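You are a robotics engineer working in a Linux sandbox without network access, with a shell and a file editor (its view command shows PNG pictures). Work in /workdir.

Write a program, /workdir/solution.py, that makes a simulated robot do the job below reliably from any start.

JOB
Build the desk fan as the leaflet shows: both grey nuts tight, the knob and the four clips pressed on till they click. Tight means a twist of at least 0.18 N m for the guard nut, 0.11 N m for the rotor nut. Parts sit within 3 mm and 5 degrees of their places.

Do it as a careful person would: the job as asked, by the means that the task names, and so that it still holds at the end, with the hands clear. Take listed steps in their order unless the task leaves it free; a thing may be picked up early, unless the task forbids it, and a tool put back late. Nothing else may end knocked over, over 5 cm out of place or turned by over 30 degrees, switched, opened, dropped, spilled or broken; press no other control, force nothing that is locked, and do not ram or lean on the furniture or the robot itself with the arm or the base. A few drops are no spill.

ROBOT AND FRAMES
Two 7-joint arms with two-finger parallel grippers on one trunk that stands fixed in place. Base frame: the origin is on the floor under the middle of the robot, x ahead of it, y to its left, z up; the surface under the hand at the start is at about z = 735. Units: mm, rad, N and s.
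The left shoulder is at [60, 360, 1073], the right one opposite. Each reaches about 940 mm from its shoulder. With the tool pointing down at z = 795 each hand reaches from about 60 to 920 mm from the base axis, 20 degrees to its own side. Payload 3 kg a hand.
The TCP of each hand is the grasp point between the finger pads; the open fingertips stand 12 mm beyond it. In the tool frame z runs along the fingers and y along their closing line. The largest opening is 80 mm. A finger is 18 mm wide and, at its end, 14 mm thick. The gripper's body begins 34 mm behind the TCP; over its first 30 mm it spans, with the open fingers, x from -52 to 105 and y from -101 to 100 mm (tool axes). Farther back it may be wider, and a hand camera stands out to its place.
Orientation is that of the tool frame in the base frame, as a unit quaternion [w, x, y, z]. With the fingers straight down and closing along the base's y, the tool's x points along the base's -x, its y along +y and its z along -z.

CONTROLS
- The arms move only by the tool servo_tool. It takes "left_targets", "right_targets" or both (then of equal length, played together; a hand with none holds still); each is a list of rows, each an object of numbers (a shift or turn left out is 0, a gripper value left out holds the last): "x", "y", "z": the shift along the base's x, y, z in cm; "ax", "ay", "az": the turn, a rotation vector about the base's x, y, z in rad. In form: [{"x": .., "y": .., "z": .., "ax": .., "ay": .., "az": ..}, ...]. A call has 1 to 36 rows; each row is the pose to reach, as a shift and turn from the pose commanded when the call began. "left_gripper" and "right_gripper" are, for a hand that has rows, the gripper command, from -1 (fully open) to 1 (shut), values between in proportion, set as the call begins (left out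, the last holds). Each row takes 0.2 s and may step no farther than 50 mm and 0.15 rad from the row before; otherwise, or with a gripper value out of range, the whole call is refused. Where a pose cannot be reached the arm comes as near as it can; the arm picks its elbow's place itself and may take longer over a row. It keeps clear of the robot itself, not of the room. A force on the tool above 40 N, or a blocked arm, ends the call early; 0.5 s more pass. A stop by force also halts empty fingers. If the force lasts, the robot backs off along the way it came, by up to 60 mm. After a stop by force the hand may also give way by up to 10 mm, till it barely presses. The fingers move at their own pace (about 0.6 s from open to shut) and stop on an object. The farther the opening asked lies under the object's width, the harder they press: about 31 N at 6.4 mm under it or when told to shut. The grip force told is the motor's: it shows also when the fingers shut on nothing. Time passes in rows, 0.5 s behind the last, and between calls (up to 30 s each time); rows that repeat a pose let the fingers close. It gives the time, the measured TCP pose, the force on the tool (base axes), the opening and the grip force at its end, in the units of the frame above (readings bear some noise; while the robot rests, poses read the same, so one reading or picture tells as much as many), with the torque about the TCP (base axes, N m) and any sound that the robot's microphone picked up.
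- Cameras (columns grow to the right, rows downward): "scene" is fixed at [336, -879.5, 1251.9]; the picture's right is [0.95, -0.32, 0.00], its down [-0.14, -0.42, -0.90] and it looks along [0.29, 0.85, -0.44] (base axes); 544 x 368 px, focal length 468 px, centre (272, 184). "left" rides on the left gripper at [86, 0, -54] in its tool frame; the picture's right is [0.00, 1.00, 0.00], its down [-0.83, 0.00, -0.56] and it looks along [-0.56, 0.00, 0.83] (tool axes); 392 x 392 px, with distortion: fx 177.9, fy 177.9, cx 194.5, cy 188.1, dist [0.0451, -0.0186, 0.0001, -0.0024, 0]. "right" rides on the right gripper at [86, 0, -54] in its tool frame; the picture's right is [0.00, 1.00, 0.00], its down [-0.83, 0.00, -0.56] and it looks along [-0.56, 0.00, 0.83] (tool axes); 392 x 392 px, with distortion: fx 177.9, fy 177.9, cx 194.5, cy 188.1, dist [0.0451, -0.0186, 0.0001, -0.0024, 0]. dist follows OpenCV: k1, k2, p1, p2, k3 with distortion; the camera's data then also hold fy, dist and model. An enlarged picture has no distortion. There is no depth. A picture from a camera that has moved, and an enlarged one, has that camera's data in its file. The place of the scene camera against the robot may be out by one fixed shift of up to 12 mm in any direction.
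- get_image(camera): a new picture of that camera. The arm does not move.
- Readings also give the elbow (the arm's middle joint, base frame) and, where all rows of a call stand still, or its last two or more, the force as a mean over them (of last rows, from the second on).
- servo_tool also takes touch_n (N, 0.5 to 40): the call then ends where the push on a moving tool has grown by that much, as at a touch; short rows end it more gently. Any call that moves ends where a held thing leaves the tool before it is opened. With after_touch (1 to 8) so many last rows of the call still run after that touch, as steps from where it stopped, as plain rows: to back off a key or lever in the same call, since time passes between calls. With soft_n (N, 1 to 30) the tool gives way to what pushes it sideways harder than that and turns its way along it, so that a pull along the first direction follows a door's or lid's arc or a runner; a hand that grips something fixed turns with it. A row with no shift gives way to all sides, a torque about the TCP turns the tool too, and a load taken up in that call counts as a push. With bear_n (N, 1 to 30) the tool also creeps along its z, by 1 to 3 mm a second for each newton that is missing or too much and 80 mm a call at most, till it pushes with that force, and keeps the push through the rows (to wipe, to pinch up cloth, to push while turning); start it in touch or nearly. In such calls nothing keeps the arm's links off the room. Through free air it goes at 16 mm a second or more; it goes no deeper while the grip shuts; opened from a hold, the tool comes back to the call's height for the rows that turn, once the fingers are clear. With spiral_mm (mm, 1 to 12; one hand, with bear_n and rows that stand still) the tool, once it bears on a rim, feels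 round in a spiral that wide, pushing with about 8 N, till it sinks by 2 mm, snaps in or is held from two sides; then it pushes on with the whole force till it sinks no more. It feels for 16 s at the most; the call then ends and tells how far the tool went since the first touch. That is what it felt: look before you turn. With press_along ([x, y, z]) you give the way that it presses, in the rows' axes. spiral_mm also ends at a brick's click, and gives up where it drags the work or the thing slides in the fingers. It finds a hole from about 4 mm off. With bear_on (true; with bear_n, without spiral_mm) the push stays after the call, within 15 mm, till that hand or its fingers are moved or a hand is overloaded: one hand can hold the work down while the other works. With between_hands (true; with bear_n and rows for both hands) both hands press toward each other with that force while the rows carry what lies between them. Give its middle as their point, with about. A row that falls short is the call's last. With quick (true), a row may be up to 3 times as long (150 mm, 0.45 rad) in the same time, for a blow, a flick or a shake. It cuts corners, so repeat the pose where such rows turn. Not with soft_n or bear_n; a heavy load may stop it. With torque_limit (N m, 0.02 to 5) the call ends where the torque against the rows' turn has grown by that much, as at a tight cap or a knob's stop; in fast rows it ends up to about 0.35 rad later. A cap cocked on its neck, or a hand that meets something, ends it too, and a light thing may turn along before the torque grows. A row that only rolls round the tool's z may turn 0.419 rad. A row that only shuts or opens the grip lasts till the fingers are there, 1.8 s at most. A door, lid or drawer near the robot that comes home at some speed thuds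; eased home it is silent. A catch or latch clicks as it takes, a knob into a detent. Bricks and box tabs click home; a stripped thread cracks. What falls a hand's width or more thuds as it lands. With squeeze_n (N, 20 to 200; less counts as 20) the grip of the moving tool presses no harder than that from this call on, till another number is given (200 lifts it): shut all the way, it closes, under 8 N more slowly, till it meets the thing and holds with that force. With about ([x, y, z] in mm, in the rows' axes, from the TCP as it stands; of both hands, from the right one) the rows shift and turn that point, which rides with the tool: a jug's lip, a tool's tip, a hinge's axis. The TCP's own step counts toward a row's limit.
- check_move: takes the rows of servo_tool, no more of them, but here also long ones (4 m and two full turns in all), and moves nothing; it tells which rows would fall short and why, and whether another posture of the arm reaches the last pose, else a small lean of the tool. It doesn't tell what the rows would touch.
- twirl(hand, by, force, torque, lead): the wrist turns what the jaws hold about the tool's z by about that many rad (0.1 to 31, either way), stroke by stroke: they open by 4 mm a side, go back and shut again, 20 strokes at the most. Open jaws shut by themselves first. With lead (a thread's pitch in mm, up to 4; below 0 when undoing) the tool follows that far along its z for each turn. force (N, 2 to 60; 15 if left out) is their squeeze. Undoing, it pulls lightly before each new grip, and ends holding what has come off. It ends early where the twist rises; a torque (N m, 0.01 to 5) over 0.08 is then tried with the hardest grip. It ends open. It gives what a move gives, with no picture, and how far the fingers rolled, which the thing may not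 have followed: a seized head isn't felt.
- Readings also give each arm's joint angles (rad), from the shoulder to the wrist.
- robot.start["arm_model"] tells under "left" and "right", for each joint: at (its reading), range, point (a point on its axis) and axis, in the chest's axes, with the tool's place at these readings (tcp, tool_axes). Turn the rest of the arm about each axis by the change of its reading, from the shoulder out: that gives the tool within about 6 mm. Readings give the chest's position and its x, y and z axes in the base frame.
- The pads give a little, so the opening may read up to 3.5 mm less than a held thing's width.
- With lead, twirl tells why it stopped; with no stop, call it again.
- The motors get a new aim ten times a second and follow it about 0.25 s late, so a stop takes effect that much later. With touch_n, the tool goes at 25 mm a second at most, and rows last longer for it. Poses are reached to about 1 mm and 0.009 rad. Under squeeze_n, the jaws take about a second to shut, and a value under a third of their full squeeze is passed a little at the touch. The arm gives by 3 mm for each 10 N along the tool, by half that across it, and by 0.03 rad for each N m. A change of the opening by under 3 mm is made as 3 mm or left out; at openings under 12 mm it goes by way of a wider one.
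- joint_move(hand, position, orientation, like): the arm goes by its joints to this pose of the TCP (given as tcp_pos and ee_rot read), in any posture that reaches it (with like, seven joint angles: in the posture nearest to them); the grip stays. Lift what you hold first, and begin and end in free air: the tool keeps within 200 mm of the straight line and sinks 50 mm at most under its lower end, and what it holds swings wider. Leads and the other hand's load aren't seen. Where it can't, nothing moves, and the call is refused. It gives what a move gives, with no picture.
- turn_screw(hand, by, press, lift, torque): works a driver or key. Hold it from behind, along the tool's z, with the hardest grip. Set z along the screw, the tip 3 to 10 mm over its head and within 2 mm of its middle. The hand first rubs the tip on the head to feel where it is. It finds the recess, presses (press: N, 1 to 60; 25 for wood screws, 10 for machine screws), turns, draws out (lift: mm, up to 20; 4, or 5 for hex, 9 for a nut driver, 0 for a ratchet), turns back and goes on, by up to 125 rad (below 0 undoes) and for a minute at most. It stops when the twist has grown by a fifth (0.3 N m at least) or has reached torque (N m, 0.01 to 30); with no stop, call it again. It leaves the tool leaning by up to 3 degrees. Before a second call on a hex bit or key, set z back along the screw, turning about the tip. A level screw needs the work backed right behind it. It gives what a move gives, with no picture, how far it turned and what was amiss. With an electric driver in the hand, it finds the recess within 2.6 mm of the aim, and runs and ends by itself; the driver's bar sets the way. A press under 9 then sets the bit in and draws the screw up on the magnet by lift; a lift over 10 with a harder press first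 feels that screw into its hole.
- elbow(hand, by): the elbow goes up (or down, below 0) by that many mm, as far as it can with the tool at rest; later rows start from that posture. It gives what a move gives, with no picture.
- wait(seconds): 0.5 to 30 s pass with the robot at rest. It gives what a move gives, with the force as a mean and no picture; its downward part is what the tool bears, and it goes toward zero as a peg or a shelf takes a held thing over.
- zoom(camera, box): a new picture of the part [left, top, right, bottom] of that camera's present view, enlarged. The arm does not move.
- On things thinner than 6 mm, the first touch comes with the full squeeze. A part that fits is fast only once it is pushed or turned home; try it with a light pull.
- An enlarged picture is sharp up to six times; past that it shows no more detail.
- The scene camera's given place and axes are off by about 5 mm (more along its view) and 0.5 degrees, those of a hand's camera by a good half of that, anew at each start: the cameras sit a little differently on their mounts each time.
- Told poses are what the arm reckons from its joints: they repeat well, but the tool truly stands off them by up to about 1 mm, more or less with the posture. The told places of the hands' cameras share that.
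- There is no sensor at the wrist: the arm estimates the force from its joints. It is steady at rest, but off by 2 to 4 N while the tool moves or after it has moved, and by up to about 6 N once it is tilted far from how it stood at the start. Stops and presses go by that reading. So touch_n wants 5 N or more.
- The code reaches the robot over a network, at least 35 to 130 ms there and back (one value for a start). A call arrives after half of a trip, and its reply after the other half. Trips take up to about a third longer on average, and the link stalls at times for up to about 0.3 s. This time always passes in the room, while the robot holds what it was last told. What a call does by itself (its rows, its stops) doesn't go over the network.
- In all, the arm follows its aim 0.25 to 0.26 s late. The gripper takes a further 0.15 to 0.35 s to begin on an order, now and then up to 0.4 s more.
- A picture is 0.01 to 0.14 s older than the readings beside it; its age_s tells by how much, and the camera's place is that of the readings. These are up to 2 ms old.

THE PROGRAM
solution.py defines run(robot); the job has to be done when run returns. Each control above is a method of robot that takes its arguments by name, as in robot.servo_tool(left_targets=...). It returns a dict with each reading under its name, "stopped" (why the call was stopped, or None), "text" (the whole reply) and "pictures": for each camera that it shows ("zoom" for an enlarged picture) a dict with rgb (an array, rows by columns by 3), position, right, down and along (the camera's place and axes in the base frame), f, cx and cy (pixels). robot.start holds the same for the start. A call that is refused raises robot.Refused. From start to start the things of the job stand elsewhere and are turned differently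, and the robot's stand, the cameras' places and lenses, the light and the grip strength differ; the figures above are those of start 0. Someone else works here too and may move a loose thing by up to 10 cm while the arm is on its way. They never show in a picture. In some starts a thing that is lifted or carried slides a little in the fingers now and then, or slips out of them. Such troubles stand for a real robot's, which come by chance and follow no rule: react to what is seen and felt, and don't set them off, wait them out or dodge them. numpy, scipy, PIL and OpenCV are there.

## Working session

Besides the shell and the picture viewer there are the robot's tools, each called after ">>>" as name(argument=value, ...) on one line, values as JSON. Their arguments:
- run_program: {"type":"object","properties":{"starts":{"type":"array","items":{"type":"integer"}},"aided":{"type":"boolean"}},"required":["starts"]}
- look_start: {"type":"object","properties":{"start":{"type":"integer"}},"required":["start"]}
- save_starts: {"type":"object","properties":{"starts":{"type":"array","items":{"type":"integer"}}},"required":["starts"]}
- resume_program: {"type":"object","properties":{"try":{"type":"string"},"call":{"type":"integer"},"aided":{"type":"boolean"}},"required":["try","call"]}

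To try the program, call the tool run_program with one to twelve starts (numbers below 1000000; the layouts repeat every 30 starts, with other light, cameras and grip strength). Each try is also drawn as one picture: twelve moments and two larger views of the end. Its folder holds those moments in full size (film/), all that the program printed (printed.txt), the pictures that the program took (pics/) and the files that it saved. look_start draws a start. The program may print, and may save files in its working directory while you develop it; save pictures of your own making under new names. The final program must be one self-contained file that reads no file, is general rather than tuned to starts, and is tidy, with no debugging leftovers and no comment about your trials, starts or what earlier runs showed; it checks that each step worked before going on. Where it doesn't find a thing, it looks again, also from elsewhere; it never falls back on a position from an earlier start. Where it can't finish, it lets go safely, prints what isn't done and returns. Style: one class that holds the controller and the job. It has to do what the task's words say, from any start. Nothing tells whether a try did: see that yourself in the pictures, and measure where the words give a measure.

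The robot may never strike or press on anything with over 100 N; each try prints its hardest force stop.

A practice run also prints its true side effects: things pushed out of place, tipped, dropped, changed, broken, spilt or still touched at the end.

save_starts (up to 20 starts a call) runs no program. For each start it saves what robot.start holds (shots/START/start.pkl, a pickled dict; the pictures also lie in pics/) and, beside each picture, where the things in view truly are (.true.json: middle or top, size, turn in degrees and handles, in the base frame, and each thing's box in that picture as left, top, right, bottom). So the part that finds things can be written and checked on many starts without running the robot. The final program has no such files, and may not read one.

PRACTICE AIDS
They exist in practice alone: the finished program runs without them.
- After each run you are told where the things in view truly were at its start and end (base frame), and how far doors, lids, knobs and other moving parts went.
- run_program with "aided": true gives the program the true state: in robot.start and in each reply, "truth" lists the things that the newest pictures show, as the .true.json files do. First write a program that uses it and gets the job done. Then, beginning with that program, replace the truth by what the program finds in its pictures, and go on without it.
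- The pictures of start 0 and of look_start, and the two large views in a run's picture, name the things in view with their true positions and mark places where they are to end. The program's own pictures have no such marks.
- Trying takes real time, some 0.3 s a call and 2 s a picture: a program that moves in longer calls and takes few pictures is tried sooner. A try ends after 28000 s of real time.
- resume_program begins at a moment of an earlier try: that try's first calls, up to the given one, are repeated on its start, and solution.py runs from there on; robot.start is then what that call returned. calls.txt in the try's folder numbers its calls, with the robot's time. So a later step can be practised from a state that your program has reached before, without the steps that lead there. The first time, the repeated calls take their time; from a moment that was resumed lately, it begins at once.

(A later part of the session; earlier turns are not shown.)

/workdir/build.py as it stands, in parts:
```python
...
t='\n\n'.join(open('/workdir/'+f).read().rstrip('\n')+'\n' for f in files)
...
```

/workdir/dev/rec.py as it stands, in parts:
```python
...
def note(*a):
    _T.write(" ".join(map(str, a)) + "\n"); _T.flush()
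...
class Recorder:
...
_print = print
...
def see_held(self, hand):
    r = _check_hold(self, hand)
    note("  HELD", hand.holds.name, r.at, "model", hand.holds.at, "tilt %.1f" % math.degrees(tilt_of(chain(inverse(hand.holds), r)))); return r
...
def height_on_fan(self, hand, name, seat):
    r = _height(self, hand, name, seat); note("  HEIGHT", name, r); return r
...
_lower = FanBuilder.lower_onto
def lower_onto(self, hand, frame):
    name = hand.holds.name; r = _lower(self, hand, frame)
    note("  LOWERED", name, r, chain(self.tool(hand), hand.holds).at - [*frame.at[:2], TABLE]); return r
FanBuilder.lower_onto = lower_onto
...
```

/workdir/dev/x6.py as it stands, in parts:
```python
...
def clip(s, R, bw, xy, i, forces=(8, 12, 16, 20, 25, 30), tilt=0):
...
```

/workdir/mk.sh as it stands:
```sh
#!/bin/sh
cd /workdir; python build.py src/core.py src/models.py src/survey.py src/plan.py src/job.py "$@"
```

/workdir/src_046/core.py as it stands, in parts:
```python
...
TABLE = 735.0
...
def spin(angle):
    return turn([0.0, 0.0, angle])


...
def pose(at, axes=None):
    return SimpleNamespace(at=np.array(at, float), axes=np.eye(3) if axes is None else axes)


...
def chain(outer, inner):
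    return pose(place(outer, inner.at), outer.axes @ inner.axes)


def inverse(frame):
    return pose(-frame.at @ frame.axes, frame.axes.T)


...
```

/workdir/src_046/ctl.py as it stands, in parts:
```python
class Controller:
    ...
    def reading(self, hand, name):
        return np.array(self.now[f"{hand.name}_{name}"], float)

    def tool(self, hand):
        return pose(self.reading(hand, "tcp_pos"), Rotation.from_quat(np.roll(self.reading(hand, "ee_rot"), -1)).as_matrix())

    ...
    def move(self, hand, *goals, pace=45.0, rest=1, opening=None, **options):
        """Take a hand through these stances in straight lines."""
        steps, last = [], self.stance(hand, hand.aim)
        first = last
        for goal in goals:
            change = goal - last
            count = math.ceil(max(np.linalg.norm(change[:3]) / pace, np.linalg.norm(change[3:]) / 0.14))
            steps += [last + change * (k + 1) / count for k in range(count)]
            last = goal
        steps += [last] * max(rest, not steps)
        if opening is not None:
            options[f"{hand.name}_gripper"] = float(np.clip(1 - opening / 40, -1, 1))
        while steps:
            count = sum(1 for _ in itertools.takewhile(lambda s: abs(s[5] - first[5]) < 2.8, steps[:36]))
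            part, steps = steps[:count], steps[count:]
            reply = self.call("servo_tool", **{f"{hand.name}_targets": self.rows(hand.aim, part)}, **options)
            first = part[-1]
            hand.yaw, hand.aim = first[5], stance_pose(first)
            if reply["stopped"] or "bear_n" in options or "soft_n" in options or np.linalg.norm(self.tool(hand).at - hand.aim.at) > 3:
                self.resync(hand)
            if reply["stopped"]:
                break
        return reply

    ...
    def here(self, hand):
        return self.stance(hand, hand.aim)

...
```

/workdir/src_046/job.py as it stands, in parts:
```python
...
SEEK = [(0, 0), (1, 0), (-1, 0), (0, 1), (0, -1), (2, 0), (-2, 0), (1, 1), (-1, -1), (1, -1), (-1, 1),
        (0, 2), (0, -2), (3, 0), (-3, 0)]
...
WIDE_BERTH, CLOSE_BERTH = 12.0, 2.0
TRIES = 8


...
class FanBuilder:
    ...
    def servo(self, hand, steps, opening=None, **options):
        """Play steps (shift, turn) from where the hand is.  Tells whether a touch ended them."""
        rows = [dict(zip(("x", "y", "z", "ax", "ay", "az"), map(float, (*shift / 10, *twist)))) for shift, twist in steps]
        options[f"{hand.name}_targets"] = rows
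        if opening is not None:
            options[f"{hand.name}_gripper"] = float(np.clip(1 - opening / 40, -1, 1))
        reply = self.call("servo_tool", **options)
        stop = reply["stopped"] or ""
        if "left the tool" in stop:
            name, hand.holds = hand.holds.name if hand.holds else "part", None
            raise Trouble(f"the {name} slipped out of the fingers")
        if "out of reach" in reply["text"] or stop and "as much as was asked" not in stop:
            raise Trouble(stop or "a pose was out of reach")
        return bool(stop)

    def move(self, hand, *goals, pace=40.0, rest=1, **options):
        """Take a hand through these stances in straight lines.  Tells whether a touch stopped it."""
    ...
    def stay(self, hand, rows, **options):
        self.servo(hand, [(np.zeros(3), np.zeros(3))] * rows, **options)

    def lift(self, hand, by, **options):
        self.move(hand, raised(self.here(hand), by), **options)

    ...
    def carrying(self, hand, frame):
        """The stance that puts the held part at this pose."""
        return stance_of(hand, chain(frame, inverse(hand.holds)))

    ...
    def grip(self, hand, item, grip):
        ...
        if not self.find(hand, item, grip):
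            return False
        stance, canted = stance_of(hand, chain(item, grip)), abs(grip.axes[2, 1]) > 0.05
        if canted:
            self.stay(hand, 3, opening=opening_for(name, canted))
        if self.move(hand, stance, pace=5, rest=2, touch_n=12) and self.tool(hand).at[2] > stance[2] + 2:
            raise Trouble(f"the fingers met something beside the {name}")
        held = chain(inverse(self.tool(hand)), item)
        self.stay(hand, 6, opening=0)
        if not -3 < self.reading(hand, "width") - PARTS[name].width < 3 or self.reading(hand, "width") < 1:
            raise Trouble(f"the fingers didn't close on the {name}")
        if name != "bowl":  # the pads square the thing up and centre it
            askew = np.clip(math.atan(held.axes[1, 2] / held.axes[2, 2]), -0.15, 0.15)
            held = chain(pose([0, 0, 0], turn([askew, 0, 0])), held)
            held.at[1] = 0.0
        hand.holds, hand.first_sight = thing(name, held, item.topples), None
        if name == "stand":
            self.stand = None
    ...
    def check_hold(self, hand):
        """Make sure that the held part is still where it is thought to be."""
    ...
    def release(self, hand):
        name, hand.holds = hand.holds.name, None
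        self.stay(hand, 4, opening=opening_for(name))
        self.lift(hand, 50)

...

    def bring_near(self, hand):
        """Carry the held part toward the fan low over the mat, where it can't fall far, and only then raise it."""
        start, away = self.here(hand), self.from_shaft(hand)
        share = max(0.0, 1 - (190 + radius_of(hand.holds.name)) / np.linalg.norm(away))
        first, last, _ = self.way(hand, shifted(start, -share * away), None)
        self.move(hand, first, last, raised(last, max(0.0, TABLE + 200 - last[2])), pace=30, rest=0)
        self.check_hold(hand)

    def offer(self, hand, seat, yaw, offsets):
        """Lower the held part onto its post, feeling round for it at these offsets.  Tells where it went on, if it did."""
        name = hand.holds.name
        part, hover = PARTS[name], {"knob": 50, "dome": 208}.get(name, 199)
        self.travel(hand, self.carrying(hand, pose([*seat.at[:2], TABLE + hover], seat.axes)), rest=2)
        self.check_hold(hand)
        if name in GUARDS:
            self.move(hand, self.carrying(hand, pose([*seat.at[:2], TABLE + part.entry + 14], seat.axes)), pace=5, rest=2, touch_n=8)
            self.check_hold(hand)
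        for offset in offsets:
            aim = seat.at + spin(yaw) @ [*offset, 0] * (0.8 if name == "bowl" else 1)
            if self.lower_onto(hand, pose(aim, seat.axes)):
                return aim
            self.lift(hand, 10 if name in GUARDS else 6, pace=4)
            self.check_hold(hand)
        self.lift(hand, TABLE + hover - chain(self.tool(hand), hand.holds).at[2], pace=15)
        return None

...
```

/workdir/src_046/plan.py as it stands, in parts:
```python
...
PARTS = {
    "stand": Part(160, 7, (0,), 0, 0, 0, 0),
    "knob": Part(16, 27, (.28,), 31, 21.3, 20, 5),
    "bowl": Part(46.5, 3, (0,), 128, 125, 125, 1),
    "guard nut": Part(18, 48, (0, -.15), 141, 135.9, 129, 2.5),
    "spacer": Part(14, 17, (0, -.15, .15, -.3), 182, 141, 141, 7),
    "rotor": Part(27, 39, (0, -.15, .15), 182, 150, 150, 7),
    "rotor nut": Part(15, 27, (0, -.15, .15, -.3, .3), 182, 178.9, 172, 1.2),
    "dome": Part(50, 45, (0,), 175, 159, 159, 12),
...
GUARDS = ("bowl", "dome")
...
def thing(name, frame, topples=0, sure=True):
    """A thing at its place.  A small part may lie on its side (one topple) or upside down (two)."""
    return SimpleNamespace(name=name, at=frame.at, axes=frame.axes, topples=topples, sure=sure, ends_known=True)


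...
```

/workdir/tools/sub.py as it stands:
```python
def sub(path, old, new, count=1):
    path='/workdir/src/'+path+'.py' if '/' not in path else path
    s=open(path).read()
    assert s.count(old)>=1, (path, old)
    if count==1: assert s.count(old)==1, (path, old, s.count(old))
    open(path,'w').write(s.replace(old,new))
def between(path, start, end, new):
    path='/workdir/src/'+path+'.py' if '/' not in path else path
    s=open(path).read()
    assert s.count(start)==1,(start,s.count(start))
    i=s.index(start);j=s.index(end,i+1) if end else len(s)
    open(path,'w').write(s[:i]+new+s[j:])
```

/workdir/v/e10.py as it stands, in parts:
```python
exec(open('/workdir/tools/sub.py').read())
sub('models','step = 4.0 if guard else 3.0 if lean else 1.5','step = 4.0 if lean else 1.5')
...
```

```bash
cd /workdir && cat > /tmp/p.py <<'E'
exec(open('/workdir/tools/sub.py').read())
between('job','    def lower_onto(self, hand, frame):','    def bring_near(self, hand):','''    def lower_onto(self, hand, frame, entry):
        """Lower the held part till it bears on something or reaches its rest.  Tells the height of its bottom then."""
        def stance(z):
            return self.carrying(hand, pose([*frame.at[:2], TABLE + z], frame.axes))

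        name, rest = hand.holds.name, PARTS[hand.holds.name].rest
        self.move(hand, stance(entry + 3), pace=5, touch_n=8)
        self.move(hand, stance(entry + 2.5), pace=5)
        self.move(hand, stance(rest - (0.7 if name == "bowl" else 3)), pace=1.5 if entry - rest < 20 else 2.5, rest=2, touch_n=7)
        held = self.see_held(hand) if name == "bowl" else hand.holds
        return chain(self.tool(hand), held).at[2] - TABLE if getattr(held, "support", 1) > 0.45 else math.inf

    def feel_entry(self, hand, seat, yaw):
        """The height at which the held part meets the shaft's tip, felt with the part well to one side."""
        entry = PARTS[hand.holds.name].entry
        felt = self.lower_onto(hand, pose(seat.at + spin(yaw) @ [0, 5, 0], seat.axes), entry + 2)
        self.lift(hand, 4, pace=4)
        return float(np.clip(felt, entry - 3, entry + 3.5))

''')
sub('job','''        for offset in offsets:
            aim = seat.at + spin(yaw) @ [*offset, 0] * (0.8 if name == "bowl" else 1)
            if self.lower_onto(hand, pose(aim, seat.axes)):
                return aim
            self.lift(hand, 10 if name in GUARDS else 6, pace=4)
            self.check_hold(hand)
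''','''        free, back = self.reading(hand, "force")[2], 10 if name in GUARDS else 6
        entry = self.feel_entry(hand, seat, yaw) if name == "rotor nut" else part.entry  # that nut sinks very little
        for offset in offsets:
            aim = seat.at + spin(yaw) @ [*offset, 0] * (0.8 if name == "bowl" else 1)
            if self.lower_onto(hand, pose(aim, seat.axes), entry) < entry - part.fit:
                return aim
            self.lift(hand, back, pace=4, rest=2)
            if self.reading(hand, "force")[2] < free - 5:  # the part has caught on its post, and the fan hangs on it
                self.lift(hand, -back, pace=3)
                return aim
            self.check_hold(hand)
''')
sub('plan','182, 178.9, 172, 1.2)','182, 178.9, 172, 1.6)')
sub('job','''            options[f"{hand.name}_gripper"] = float(np.clip(1 - opening / 40, -1, 1))
''','''            options[f"{hand.name}_gripper"] = float(np.clip(1 - opening / 40, -1, 1))
        if opening:
            options["squeeze_n"] = FULL_SQUEEZE
''')
sub('job','''        self.stay(hand, 6, opening=0)
        if not -3''','''        if item.topples:  # held by the very fingertips, it could spring out of a hard grip
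            self.stay(hand, 8, opening=0, squeeze_n=GENTLE_SQUEEZE)
        else:
            self.stay(hand, 6, opening=0)
        if not -3''')
sub('job','TRIES = 8\n','GENTLE_SQUEEZE, FULL_SQUEEZE = 20, 200\nTRIES = 8\n')
sub('dev/rec.py','''def lower_onto(self, hand, frame):
    name = hand.holds.name; r = _lower(self, hand, frame)
    note("  LOWERED", name, r, chain''','''def lower_onto(self, hand, frame, entry):
    name = hand.holds.name; r = _lower(self, hand, frame, entry)
    note("  LOWERED", name, r < entry - PARTS[name].fit, "entry %.1f" % entry, chain''')
E
python /tmp/p.py && cat > dev/nut2.py <<'E'
def run(robot):
    start = dict(robot.start)
    start["pictures"] = {n: robot.get_image(camera=n)["pictures"][n] for n in ("left", "right")}
    shim = SimpleNamespace(start=start, Refused=robot.Refused, **{n: getattr(robot, n) for n in ("servo_tool", "zoom", "get_image")})
    rec = Recorder(shim); b = FanBuilder(rec); h = b.hands[1]
    hover = b.here(h); at = np.array([*hover[:2], TABLE + 199]); h.first_sight = None; h.parked = False
    h.holds = thing("rotor nut", chain(inverse(b.tool(h)), pose(at))); b.stand = thing("stand", pose([*at[:2], TABLE], spin(-.9)))
    def tell(what):
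        r = rec.get_image(camera="right"); T = {t["name"]: t for t in r["truth"]}
        g = lambda n: (np.round(T[n]["centre"]).astype(int).tolist(), round(T[n]["tilt"], 1)) if n in T else None
        _print(what, "F", b.now["right_force"], "nut", g("rotor nut"), "bowl", g("bowl guard"))
    seat = b.seat("rotor nut")
    aim = b.offer(h, seat, hover[5], SEEK[:5]); tell(f"offer {aim}")
    b.lift(h, 6, pace=4, rest=2); tell("up")
    if b.now["right_force"][2] < -5: return
    PARTS["rotor nut"] = PARTS["rotor nut"]._replace(fit=9)      # never judged on: provokes the catch
    aim = b.offer(h, seat, hover[5], SEEK[:5] + [(0, -1), (0, 1), (0, -1), (1, 1), (1, -1)]); tell(f"blind offer {aim}")
    if aim is not None: b.release(h); tell("released")
    for l in open("trace.txt"):
        if "LOWERED" in l: _print(l.rstrip())
        if "lift<offer" in l: _print("     ", l.split("|")[1][:70])
E
./mk.sh dev/rec.py dev/nut2.py
```

```text
built
```

>>> resume_program(try="047_start1051", call=366, aided=true)

```text
start 1051: the program ran to its end; ended at 576 s after 15 calls; force stops 0; side effects: fan spinner is still touched; picture: runs/052_start1051/film.png
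truly, at the start (base frame, mm): fan stand middle [605.0, -2.0, 826.0], turned -178.0 degrees; bowl guard middle [576.0, 218.0, 760.0], turned 34.0 degrees; shaft spacer middle [727.0, 157.0, 739.0], turned 163.0 degrees; fan rotor middle [828.0, 241.0, 746.0], turned 177.0 degrees; domed guard middle [569.0, -242.0, 758.0], turned -105.0 degrees; speed knob middle [746.0, -9.0, 743.0], turned 75.0 degrees; guard nut middle [736.0, -78.0, 741.0], turned 91.0 degrees; rotor nut middle [704.0, -226.0, 743.0], turned -5.0 degrees; guard clip middle [488.0, 0.0, 744.0], turned -179.0 degrees; guard clip middle [797.0, -72.0, 744.0], turned -111.0 degrees; guard clip middle [700.0, -291.0, 744.0], turned 63.0 degrees; guard clip middle [789.0, -323.0, 744.0], turned 110.0 degrees; suitcase wheel middle [636.0, -399.0, 741.0], turned -90.0 degrees; suitcase wheel middle [550.0, -399.0, 741.0], turned -90.0 degrees; castor leg middle [744.0, -409.0, 741.0], turned -94.0 degrees; suitcase wheel middle [636.0, -485.0, 741.0], turned -90.0 degrees
truly, at the end (base frame, mm): fan stand middle [369.0, 86.0, 829.0], turned 40.0 degrees; bowl guard middle [355.0, 103.0, 889.0], turned -140.0 degrees; fan rotor middle [350.0, 102.0, 900.0], turned -127.0 degrees; domed guard middle [569.0, -242.0, 758.0], turned -105.0 degrees; speed knob middle [403.0, 48.0, 764.0], turned -177.0 degrees; guard nut middle [354.0, 104.0, 873.0], turned 76.0 degrees; rotor nut middle [355.0, 102.0, 927.0], turned -53.0 degrees; guard clip middle [488.0, 0.0, 744.0], turned -179.0 degrees; guard clip middle [797.0, -72.0, 744.0], turned -111.0 degrees; guard clip middle [700.0, -291.0, 744.0], turned 63.0 degrees; guard clip middle [789.0, -323.0, 744.0], turned 110.0 degrees; folded teal t-shirt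 middle [508.0, 570.0, 766.0], turned -89.0 degrees; folded grey t-shirt middle [500.0, 562.0, 745.0], turned -91.0 degrees; brush tray middle [307.0, 565.0, 744.0], turned -90.0 degrees
offer [354.3 100.8 907. ] F [-1.1, 3.1, -1.7] nut ([354, 104, 926], 1) bowl ([354, 105, 887], 1)
up F [-0.2, -0.6, -9.5] nut ([355, 102, 927], 2) bowl ([355, 103, 889], 2)
```

```bash
cd /workdir && cut -c1-210 runs/052_start1051/trace.txt | sed 's/M \[[^]]*\]//; s/servo_tool r //; s/stopped in row/row/'
```

```text
c1 t=563.3 n=11  travel<offer<<module> | [354.0, 100.8, 949.2] F [0.1, 1.2, -0.5]  w 26.6 28.1  | 
c2 t=564.6 n=4 {'touch_n': 8} lower_onto<lower_onto<feel_entry | [352.8, 95.9, 936.7] F [0.4, -0.6, -0.8]  w 26.6 28.2  | 
c3 t=565.5 n=2  lower_onto<lower_onto<feel_entry | [352.8, 95.9, 936.7] F [0.6, -0.1, -0.6]  w 26.6 27.9  | 
c4 t=567.2 n=10 {'touch_n': 7} lower_onto<lower_onto<feel_entry | [353.1, 96.2, 933.9] F [0.4, 0.2, -0.6]  w 26.6 27.6 | STOP row 6 (right hand): touch | 
  LOWERED rotor nut False entry 184.0 [  0.31   0.2  184.1 ]
c5 t=568.2 n=2  lift<feel_entry<offer | [352.5, 96.4, 937.5] F [0.8, 0.3, -2.3]  w 26.6 28.5  | 
c6 t=569.1 n=2 {'touch_n': 8} lower_onto<lower_onto<offer | [354.2, 100.6, 936.5] F [0.4, -0.1, -0.4]  w 26.6 28.1  | 
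c7 t=570.3 n=2  lower_onto<lower_onto<offer | [354.1, 100.6, 936.6] F [0.1, 0.1, -0.8]  w 26.6 27.8  | 
c8 t=571.8 n=10 {'touch_n': 7} lower_onto<lower_onto<offer | [355.8, 101.5, 932.4] F [3.8, 0.6, -1.1]  w 26.6 27.9 | STOP row 5 (right hand): touch | 
  LOWERED rotor nut False entry 184.1 [  1.57   0.69 182.6 ]
c9 t=573.1 n=4  lift<offer<<module> | [354.8, 101.3, 935.6] F [0.3, 0.1, -9.8]  w 26.6 27.7  | 
c10 t=574.3 n=3  lift<offer<<module> | [354.4, 102.6, 934.7] F [-1.1, 3.1, -1.7]  w 26.6 27.8  | 
c11 get_image right <module><_run_code<_run_module_as_main
c12 t=575.7 n=4  lift<<module><_run_code | [355.0, 100.9, 935.9] F [-0.2, -0.6, -9.5]  w 26.6 28.9  | 
c13 get_image right <module><_run_code<_run_module_as_main
    TRUE bowl guard [355 103 889] yaw -140 tilt 2 rel [-1.78 -1.   46.9 ]
    TRUE fan rotor [350 102 900] yaw -127 tilt 2 rel [-2.71  4.08 35.93]
    TRUE rotor nut [355 102 927] yaw -53 tilt 2 rel [-0.99 -0.45  8.9 ]
```

```bash
cd /workdir && cat > /tmp/p.py <<'E'
exec(open('/workdir/tools/sub.py').read())
sub('job','self.lift(hand, -back, pace=3)','self.lift(hand, -back - 4, pace=1.5, touch_n=14)')
sub('plan','182, 178.9, 172, 1.6)','182, 178.9, 172, 1.4)')
s=open('dev/nut2.py').read()
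i=s.index('    aim = b.offer(h, seat, hover[5], SEEK[:5]); tell');j=s.index('    PARTS["rotor nut"] =')
open('dev/nut2.py','w').write(s[:i]+s[j:].replace('b.release(h); tell("released")','b.release(h); tell("released"); _print(b.height_on_fan(h, "rotor nut", pose(aim, seat.axes)))'))
E
python /tmp/p.py && ./mk.sh dev/rec.py dev/nut2.py
```

```text
built
```

>>> resume_program(try="047_start1051", call=366, aided=true)

```text
start 1051: the program crashed; ended at 571 s after 10 calls; force stops 1, the hardest at 40 N; side effects: fan spinner is still touched; picture: runs/053_start1051/film.png
truly, at the start (base frame, mm): fan stand middle [605.0, -2.0, 826.0], turned -178.0 degrees; bowl guard middle [576.0, 218.0, 760.0], turned 34.0 degrees; shaft spacer middle [727.0, 157.0, 739.0], turned 163.0 degrees; fan rotor middle [828.0, 241.0, 746.0], turned 177.0 degrees; domed guard middle [569.0, -242.0, 758.0], turned -105.0 degrees; speed knob middle [746.0, -9.0, 743.0], turned 75.0 degrees; guard nut middle [736.0, -78.0, 741.0], turned 91.0 degrees; rotor nut middle [704.0, -226.0, 743.0], turned -5.0 degrees; guard clip middle [488.0, 0.0, 744.0], turned -179.0 degrees; guard clip middle [797.0, -72.0, 744.0], turned -111.0 degrees; guard clip middle [700.0, -291.0, 744.0], turned 63.0 degrees; guard clip middle [789.0, -323.0, 744.0], turned 110.0 degrees; suitcase wheel middle [636.0, -399.0, 741.0], turned -90.0 degrees; suitcase wheel middle [550.0, -399.0, 741.0], turned -90.0 degrees; castor leg middle [744.0, -409.0, 741.0], turned -94.0 degrees; suitcase wheel middle [636.0, -485.0, 741.0], turned -90.0 degrees
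truly, at the end (base frame, mm): fan stand middle [370.0, 83.0, 826.0], turned 40.0 degrees; bowl guard middle [355.0, 103.0, 885.0], turned -140.0 degrees; fan rotor middle [350.0, 102.0, 896.0], turned -128.0 degrees; domed guard middle [569.0, -242.0, 758.0], turned -105.0 degrees; speed knob middle [404.0, 43.0, 764.0], turned -178.0 degrees; guard nut middle [354.0, 103.0, 870.0], turned 76.0 degrees; rotor nut middle [354.0, 103.0, 923.0], turned -55.0 degrees; guard clip middle [488.0, 0.0, 744.0], turned -179.0 degrees; guard clip middle [797.0, -72.0, 744.0], turned -111.0 degrees; guard clip middle [700.0, -291.0, 744.0], turned 63.0 degrees; guard clip middle [789.0, -323.0, 744.0], turned 110.0 degrees; folded teal t-shirt middle [508.0, 570.0, 766.0], turned -89.0 degrees; folded grey t-shirt middle [500.0, 562.0, 745.0], turned -91.0 degrees; brush tray middle [307.0, 565.0, 744.0], turned -90.0 degrees
Traceback (most recent call last):
  File "solution.py", line 1950, in run
    aim = b.offer(h, seat, hover[5], SEEK[:5] + [(0, -1), (0, 1), (0, -1), (1, 1), (1, -1)]); tell(f"blind offer {aim}")
  File "solution.py", line 1560, in offer
    if self.lower_onto(hand, pose(aim, seat.axes), entry) < entry - part.fit:
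       ~~~~~~~~~~~~~~~^^^^^^^^^^^^^^^^^^^^^^^^^^^^^^^^^^^
  File "solution.py", line 1917, in lower_onto
    name = hand.holds.name; r = _lower(self, hand, frame, entry)
                                ~~~~~~^^^^^^^^^^^^^^^^^^^^^^^^^^
  File "solution.py", line 1528, in lower_onto
    self.move(hand, stance(rest - (0.7 if name == "bowl" else 3)), pace=1.5 if entry - rest < 20 else 2.5, rest=2, touch_n=7)
    ~~~~~~~~~^^^^^^^^^^^^^^^^^^^^^^^^^^^^^^^^^^^^^^^^^^^^^^^^^^^^^^^^^^^^^^^^^^^^^^^^^^^^^^^^^^^^^^^^^^^^^^^^^^^^^^^^^^^^^^^^
  File "solution.py", line 905, in move
    if self.servo(hand, [(tool.at - start.at, turn_of(tool.axes @ start.axes.T)) for tool in tools], **options):
       ~~~~~~~~~~^^^^^^^^^^^^^^^^^^^^^^^^^^^^^^^^^^^^^^^^^^^^^^^^^^^^^^^^^^^^^^^^^^^^^^^^^^^^^^^^^^^^^^^^^^^^^^
  File "solution.py", line 894, in servo
    raise Trouble(stop or "a pose was out of reach")
<run_path>.Trouble: stopped in row 3 (right hand): the force on the tool passed its limit at 40 N (the readings are from after the stop); the commanded pose is now the measured one
```

```bash
cd /workdir && cut -c1-230 runs/053_start1051/trace.txt | sed 's/servo_tool r //; s/stopped in row/row/' | tail -7; grep -h "passed its limit" runs/0[3-4]*/trace.txt | grep servo_tool | sed 's/M \[[^]]*\]//' | cut -c1-200 | head -12
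```

```text
c3 t=565.6 n=2  lower_onto<lower_onto<feel_entry | [353.2, 96.0, 936.0] F [0.4, 0.1, -0.2] M [0.03, 0.07, 0.01] w 26.6 28.2  | 
c4 t=566.9 n=9 {'touch_n': 7} lower_onto<lower_onto<feel_entry | [353.4, 96.4, 936.0] F [0.6, 0.6, -1.6] M [0.02, 0.05, 0.0] w 26.6 27.7 | STOP row 4 (right hand): touch | 
  LOWERED rotor nut False entry 184.0 [  0.59   0.37 186.2 ]
c5 t=567.9 n=2  lift<feel_entry<offer | [353.0, 96.1, 939.7] F [0.2, 1.1, -1.6] M [0.05, -0.03, -0.14] w 26.6 27.5  | 
c6 t=569.0 n=3 {'touch_n': 8} lower_onto<lower_onto<offer | [354.1, 100.4, 938.8] F [-0.2, 0.4, -1.1] M [0.05, -0.11, -0.07] w 26.6 28.2  | 
c7 t=570.0 n=2  lower_onto<lower_onto<offer | [354.5, 101.5, 937.8] F [0.7, 0.9, -1.3] M [-0.04, 0.03, -0.07] w 26.6 28.2  | 
c8 t=571.0 n=11 {'touch_n': 7} lower_onto<lower_onto<offer | [354.7, 101.4, 934.5] F [2.9, -1.0, -2.3] M [0.01, 0.13, -0.03] w 26.6 27.3 | STOP row 3 (right hand): the force on the tool passed its limit at 
c431 t=701.2 servo_tool l n=7  travel<find<grip | [490.5, 1.8, 835.8] F [-0.4, 2.3, 7.1]  w 32.5 0.0 | STOP stopped in row 5 (left hand): the force on the tool passed its limit at 40 N (the readings a
c456 t=737.8 servo_tool l n=7  travel<find<grip | [489.6, 1.4, 855.9] F [-1.0, 3.2, 2.8]  w 33.2 0.1 | STOP stopped in row 5 (left hand): the force on the tool passed its limit at 40 N (the readings a
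c481 t=773.8 servo_tool l n=7  travel<find<grip | [490.8, 2.8, 833.2] F [0.1, 3.2, 1.1]  w 33.2 0.1 | STOP stopped in row 5 (left hand): the force on the tool passed its limit at 47 N (the readings ar
c506 t=810.4 servo_tool l n=7  travel<find<grip | [489.1, 2.2, 835.9] F [-1.7, 4.1, 5.6]  w 33.2 0.2 | STOP stopped in row 5 (left hand): the force on the tool passed its limit at 40 N (the readings a
c105 t=184.9 servo_tool l n=9  travel<find<again | [685.2, -114.9, 827.8] F [-0.2, 0.3, 2.0]  w 32.7 0.1 | STOP stopped in row 8 (left hand): the force on the tool passed its limit at 86 N (the readin
c138 t=251.4 servo_tool l n=9  travel<find<again | [685.7, -113.4, 824.4] F [1.3, -0.5, 0.6]  w 33.3 0.1 | STOP stopped in row 8 (left hand): the force on the tool passed its limit at 68 N (the readin
c164 t=297.8 servo_tool l n=9  travel<find<again | [683.1, -114.6, 828.3] F [1.1, 1.7, 0.8]  w 33.2 0.0 | STOP stopped in row 8 (left hand): the force on the tool passed its limit at 58 N (the reading
c47 t=65.8 servo_tool r n=4 {'right_gripper': 0.375} release<set_down<site_stand | [353.3, -211.8, 895.1] F [0.1, 0.0, 0.2]  w 24.7 0.0 | STOP stopped in row 1 (right hand): the force on the tool pass
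c45 t=62.4 servo_tool r n=22  travel<set_down<site_stand | [429.8, 3.2, 932.6] F [0.1, -0.4, -7.5]  w 7.4 29.6 | STOP stopped in row 22 (right hand): the force on the tool passed its limit at 42 N (th
```

```bash
cd /workdir && cat > /tmp/p.py <<'E'
exec(open('/workdir/tools/sub.py').read())
sub('job','''        if "out of reach" in reply["text"] or stop and "as much as was asked" not in stop:
''','''        touch = "touch_n" in options and "the force on the tool" in stop
        if "out of reach" in reply["text"] or stop and not touch:
''')
sub('job','''        return bool(stop)

    def move''','''        return touch

    def move''')
s=open('dev/nut2.py').read()
i=s.index('    PARTS["rotor nut"] =')
open('dev/nut3.py','w').write(s[:i]+'''    def z(): return chain(b.tool(h), h.holds).at[2] - TABLE
    for off in [(0,5),(0,5),(0,-5),(0,5),(0,5),(0,0),(0,0),(0,0),(0,0)]:
        z1 = b.lower_onto(h, pose(at + spin(hover[5]) @ [*off, 0]), 184.5); out = []
        for k in range(2):
            b.stay(h, 4, bear_n=5, press_along=[0, 0, -1]); out.append((round(z(), 1), b.now["right_force"][2]))
        tell(f"{off} touch {z1:.1f} bear {out}".replace("np.float64", ""))
        b.lift(h, 7, pace=4, rest=2)
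        if b.now["right_force"][2] < -5:
            tell("  caught"); b.lift(h, -11, pace=1.5, touch_n=14); tell("  back"); b.release(h); tell("released"); break
''')
E
python /tmp/p.py && grep -ho "STOP stopped in row [0-9]* ([a-z]* hand): [a-z ]*" runs/0[3-5]*/trace.txt | sed 's/.*hand): //' | sort | uniq -c; ./mk.sh dev/rec.py dev/nut3.py
```

```text
      1 the arm was blocked 
     10 the force on the tool passed its limit at 
     29 the held thing left the tool
   1134 touch 
built
```

>>> resume_program(try="047_start1051", call=366, aided=true)

```text
start 1051: the program ran to its end; ended at 631 s after 64 calls; force stops 0; side effects: none; picture: runs/054_start1051/film.png
truly, at the start (base frame, mm): fan stand middle [605.0, -2.0, 826.0], turned -178.0 degrees; bowl guard middle [576.0, 218.0, 760.0], turned 34.0 degrees; shaft spacer middle [727.0, 157.0, 739.0], turned 163.0 degrees; fan rotor middle [828.0, 241.0, 746.0], turned 177.0 degrees; domed guard middle [569.0, -242.0, 758.0], turned -105.0 degrees; speed knob middle [746.0, -9.0, 743.0], turned 75.0 degrees; guard nut middle [736.0, -78.0, 741.0], turned 91.0 degrees; rotor nut middle [704.0, -226.0, 743.0], turned -5.0 degrees; guard clip middle [488.0, 0.0, 744.0], turned -179.0 degrees; guard clip middle [797.0, -72.0, 744.0], turned -111.0 degrees; guard clip middle [700.0, -291.0, 744.0], turned 63.0 degrees; guard clip middle [789.0, -323.0, 744.0], turned 110.0 degrees; suitcase wheel middle [636.0, -399.0, 741.0], turned -90.0 degrees; suitcase wheel middle [550.0, -399.0, 741.0], turned -90.0 degrees; castor leg middle [744.0, -409.0, 741.0], turned -94.0 degrees; suitcase wheel middle [636.0, -485.0, 741.0], turned -90.0 degrees
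truly, at the end (base frame, mm): fan stand middle [368.0, 83.0, 826.0], turned 40.0 degrees; bowl guard middle [352.0, 102.0, 885.0], turned -140.0 degrees; fan rotor middle [348.0, 102.0, 896.0], turned -125.0 degrees; domed guard middle [569.0, -242.0, 758.0], turned -105.0 degrees; speed knob middle [402.0, 42.0, 763.0], turned -177.0 degrees; guard nut middle [352.0, 102.0, 870.0], turned 81.0 degrees; rotor nut middle [352.0, 102.0, 923.0], turned -1.0 degrees; guard clip middle [488.0, 0.0, 744.0], turned -179.0 degrees; guard clip middle [797.0, -72.0, 744.0], turned -111.0 degrees; guard clip middle [700.0, -291.0, 744.0], turned 63.0 degrees; guard clip middle [789.0, -323.0, 744.0], turned 110.0 degrees; folded teal t-shirt middle [508.0, 570.0, 766.0], turned -89.0 degrees; folded grey t-shirt middle [500.0, 562.0, 745.0], turned -91.0 degrees; brush tray middle [307.0, 565.0, 744.0], turned -90.0 degrees
(0, 5) touch 184.0 bear [((184.0), 6.2), ((183.9), 4.1)] F [0.4, -1.2, 4.1] nut ([353, 97, 925], 0) bowl ([354, 102, 885], 0)
(0, 5) touch 184.0 bear [((184.0), 5.5), ((184.0), 4.5)] F [1.2, 1.1, 4.5] nut ([353, 96, 925], 0) bowl ([354, 102, 885], 0)
(0, -5) touch 183.9 bear [((183.9), 4.7), ((183.9), 5.2)] F [0.2, 0.7, 5.2] nut ([356, 106, 925], 0) bowl ([354, 102, 885], 0)
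(0, 5) touch 183.8 bear [((183.7), 4.6), ((183.7), 5.0)] F [0.7, 1.0, 5.0] nut ([353, 96, 925], 0) bowl ([354, 102, 885], 0)
(0, 5) touch 183.7 bear [((183.7), 5.1), ((183.7), 5.0)] F [-1.0, 0.3, 5.0] nut ([353, 97, 925], 0) bowl ([354, 102, 885], 0)
(0, 0) touch 182.6 bear [((182.5), 6.1), ((182.5), 6.1)] F [-0.9, -1.2, 6.1] nut ([353, 102, 924], 5) bowl ([354, 102, 885], 0)
(0, 0) touch 182.4 bear [((182.4), 4.5), ((181.6), 3.6)] F [-0.5, 1.8, 3.6] nut ([354, 102, 923], 0) bowl ([354, 102, 885], 0)
(0, 0) touch 181.4 bear [((181.3), 5.2), ((181.3), 5.3)] F [2.3, 1.7, 5.3] nut ([354, 102, 923], 0) bowl ([354, 102, 885], 0)
  caught F [-1.1, 0.5, -9.2] nut ([353, 101, 924], 0) bowl ([353, 101, 886], 0)
  back F [-1.5, -1.1, -1.8] nut ([353, 102, 923], 0) bowl ([352, 102, 885], 0)
released F [0.2, 1.4, -1.1] nut ([352, 102, 923], 0) bowl ([352, 102, 885], 0)
```

```bash
cd /workdir && ls && wc -l src/*.py && cat mk.sh && diff -r src src_046
```

```text
__pycache__
build.py
dev
mk.sh
pics
runs
shots
solution.py
src
src_033
src_037
src_038
src_039
src_042
src_043
src_046
src_old
start0
tools
v
  255 src/core.py
  129 src/ctl.py
  986 src/job.py
  221 src/models.py
  206 src/plan.py
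  127 src/survey.py
 1924 total
#!/bin/sh
cd /workdir; python build.py src/core.py src/models.py src/survey.py src/plan.py src/job.py "$@"
diff -r src/job.py src_046/job.py
15d14
< GENTLE_SQUEEZE, FULL_SQUEEZE = 20, 200
69,70d67
<         if opening:
<             options["squeeze_n"] = FULL_SQUEEZE
76,77c73
<         touch = "touch_n" in options and "the force on the tool" in stop
<         if "out of reach" in reply["text"] or stop and not touch:
---
>         if "out of reach" in reply["text"] or stop and "as much as was asked" not in stop:
79c75
<         return touch
---
>         return bool(stop)
518,521c514
<         if item.topples:  # held by the very fingertips, it could spring out of a hard grip
<             self.stay(hand, 8, opening=0, squeeze_n=GENTLE_SQUEEZE)
<         else:
<             self.stay(hand, 6, opening=0)
---
>         self.stay(hand, 6, opening=0)
704,705c697,698
<     def lower_onto(self, hand, frame, entry):
<         """Lower the held part till it bears on something or reaches its rest.  Tells the height of its bottom then."""
---
>     def lower_onto(self, hand, frame):
>         """Lower the held part to its rest; tells whether it went onto its post."""
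709,712c702,706
<         name, rest = hand.holds.name, PARTS[hand.holds.name].rest
<         self.move(hand, stance(entry + 3), pace=5, touch_n=8)
<         self.move(hand, stance(entry + 2.5), pace=5)
<         self.move(hand, stance(rest - (0.7 if name == "bowl" else 3)), pace=1.5 if entry - rest < 20 else 2.5, rest=2, touch_n=7)
---
>         name, part = hand.holds.name, PARTS[hand.holds.name]
>         self.move(hand, stance(part.entry + 3), pace=5, touch_n=8)
>         self.move(hand, stance(part.entry + 2.5), pace=5)
>         self.move(hand, stance(part.rest - (0.7 if name == "bowl" else 3)), pace=1.5 if part.entry - part.rest < 20 else 2.5,
>                   rest=2, touch_n=7)
714,721c708
<         return chain(self.tool(hand), held).at[2] - TABLE if getattr(held, "support", 1) > 0.45 else math.inf
< 
<     def feel_entry(self, hand, seat, yaw):
<         """The height at which the held part meets the shaft's tip, felt with the part well to one side."""
<         entry = PARTS[hand.holds.name].entry
<         felt = self.lower_onto(hand, pose(seat.at + spin(yaw) @ [0, 5, 0], seat.axes), entry + 2)
<         self.lift(hand, 4, pace=4)
<         return float(np.clip(felt, entry - 3, entry + 3.5))
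---
>         return getattr(held, "support", 1) > 0.45 and chain(self.tool(hand), held).at[2] < TABLE + part.entry - part.fit
740,741d726
<         free, back = self.reading(hand, "force")[2], 10 if name in GUARDS else 6
<         entry = self.feel_entry(hand, seat, yaw) if name == "rotor nut" else part.entry  # that nut sinks very little
744,748c729
<             if self.lower_onto(hand, pose(aim, seat.axes), entry) < entry - part.fit:
<                 return aim
<             self.lift(hand, back, pace=4, rest=2)
<             if self.reading(hand, "force")[2] < free - 5:  # the part has caught on its post, and the fan hangs on it
<                 self.lift(hand, -back - 4, pace=1.5, touch_n=14)
---
>             if self.lower_onto(hand, pose(aim, seat.axes)):
749a731
>             self.lift(hand, 10 if name in GUARDS else 6, pace=4)
diff -r src/plan.py src_046/plan.py
12c12
<     "rotor nut": Part(15, 27, (0, -.15, .15, -.3, .3), 182, 178.9, 172, 1.4),
---
>     "rotor nut": Part(15, 27, (0, -.15, .15, -.3, .3), 182, 178.9, 172, 1.2),
```

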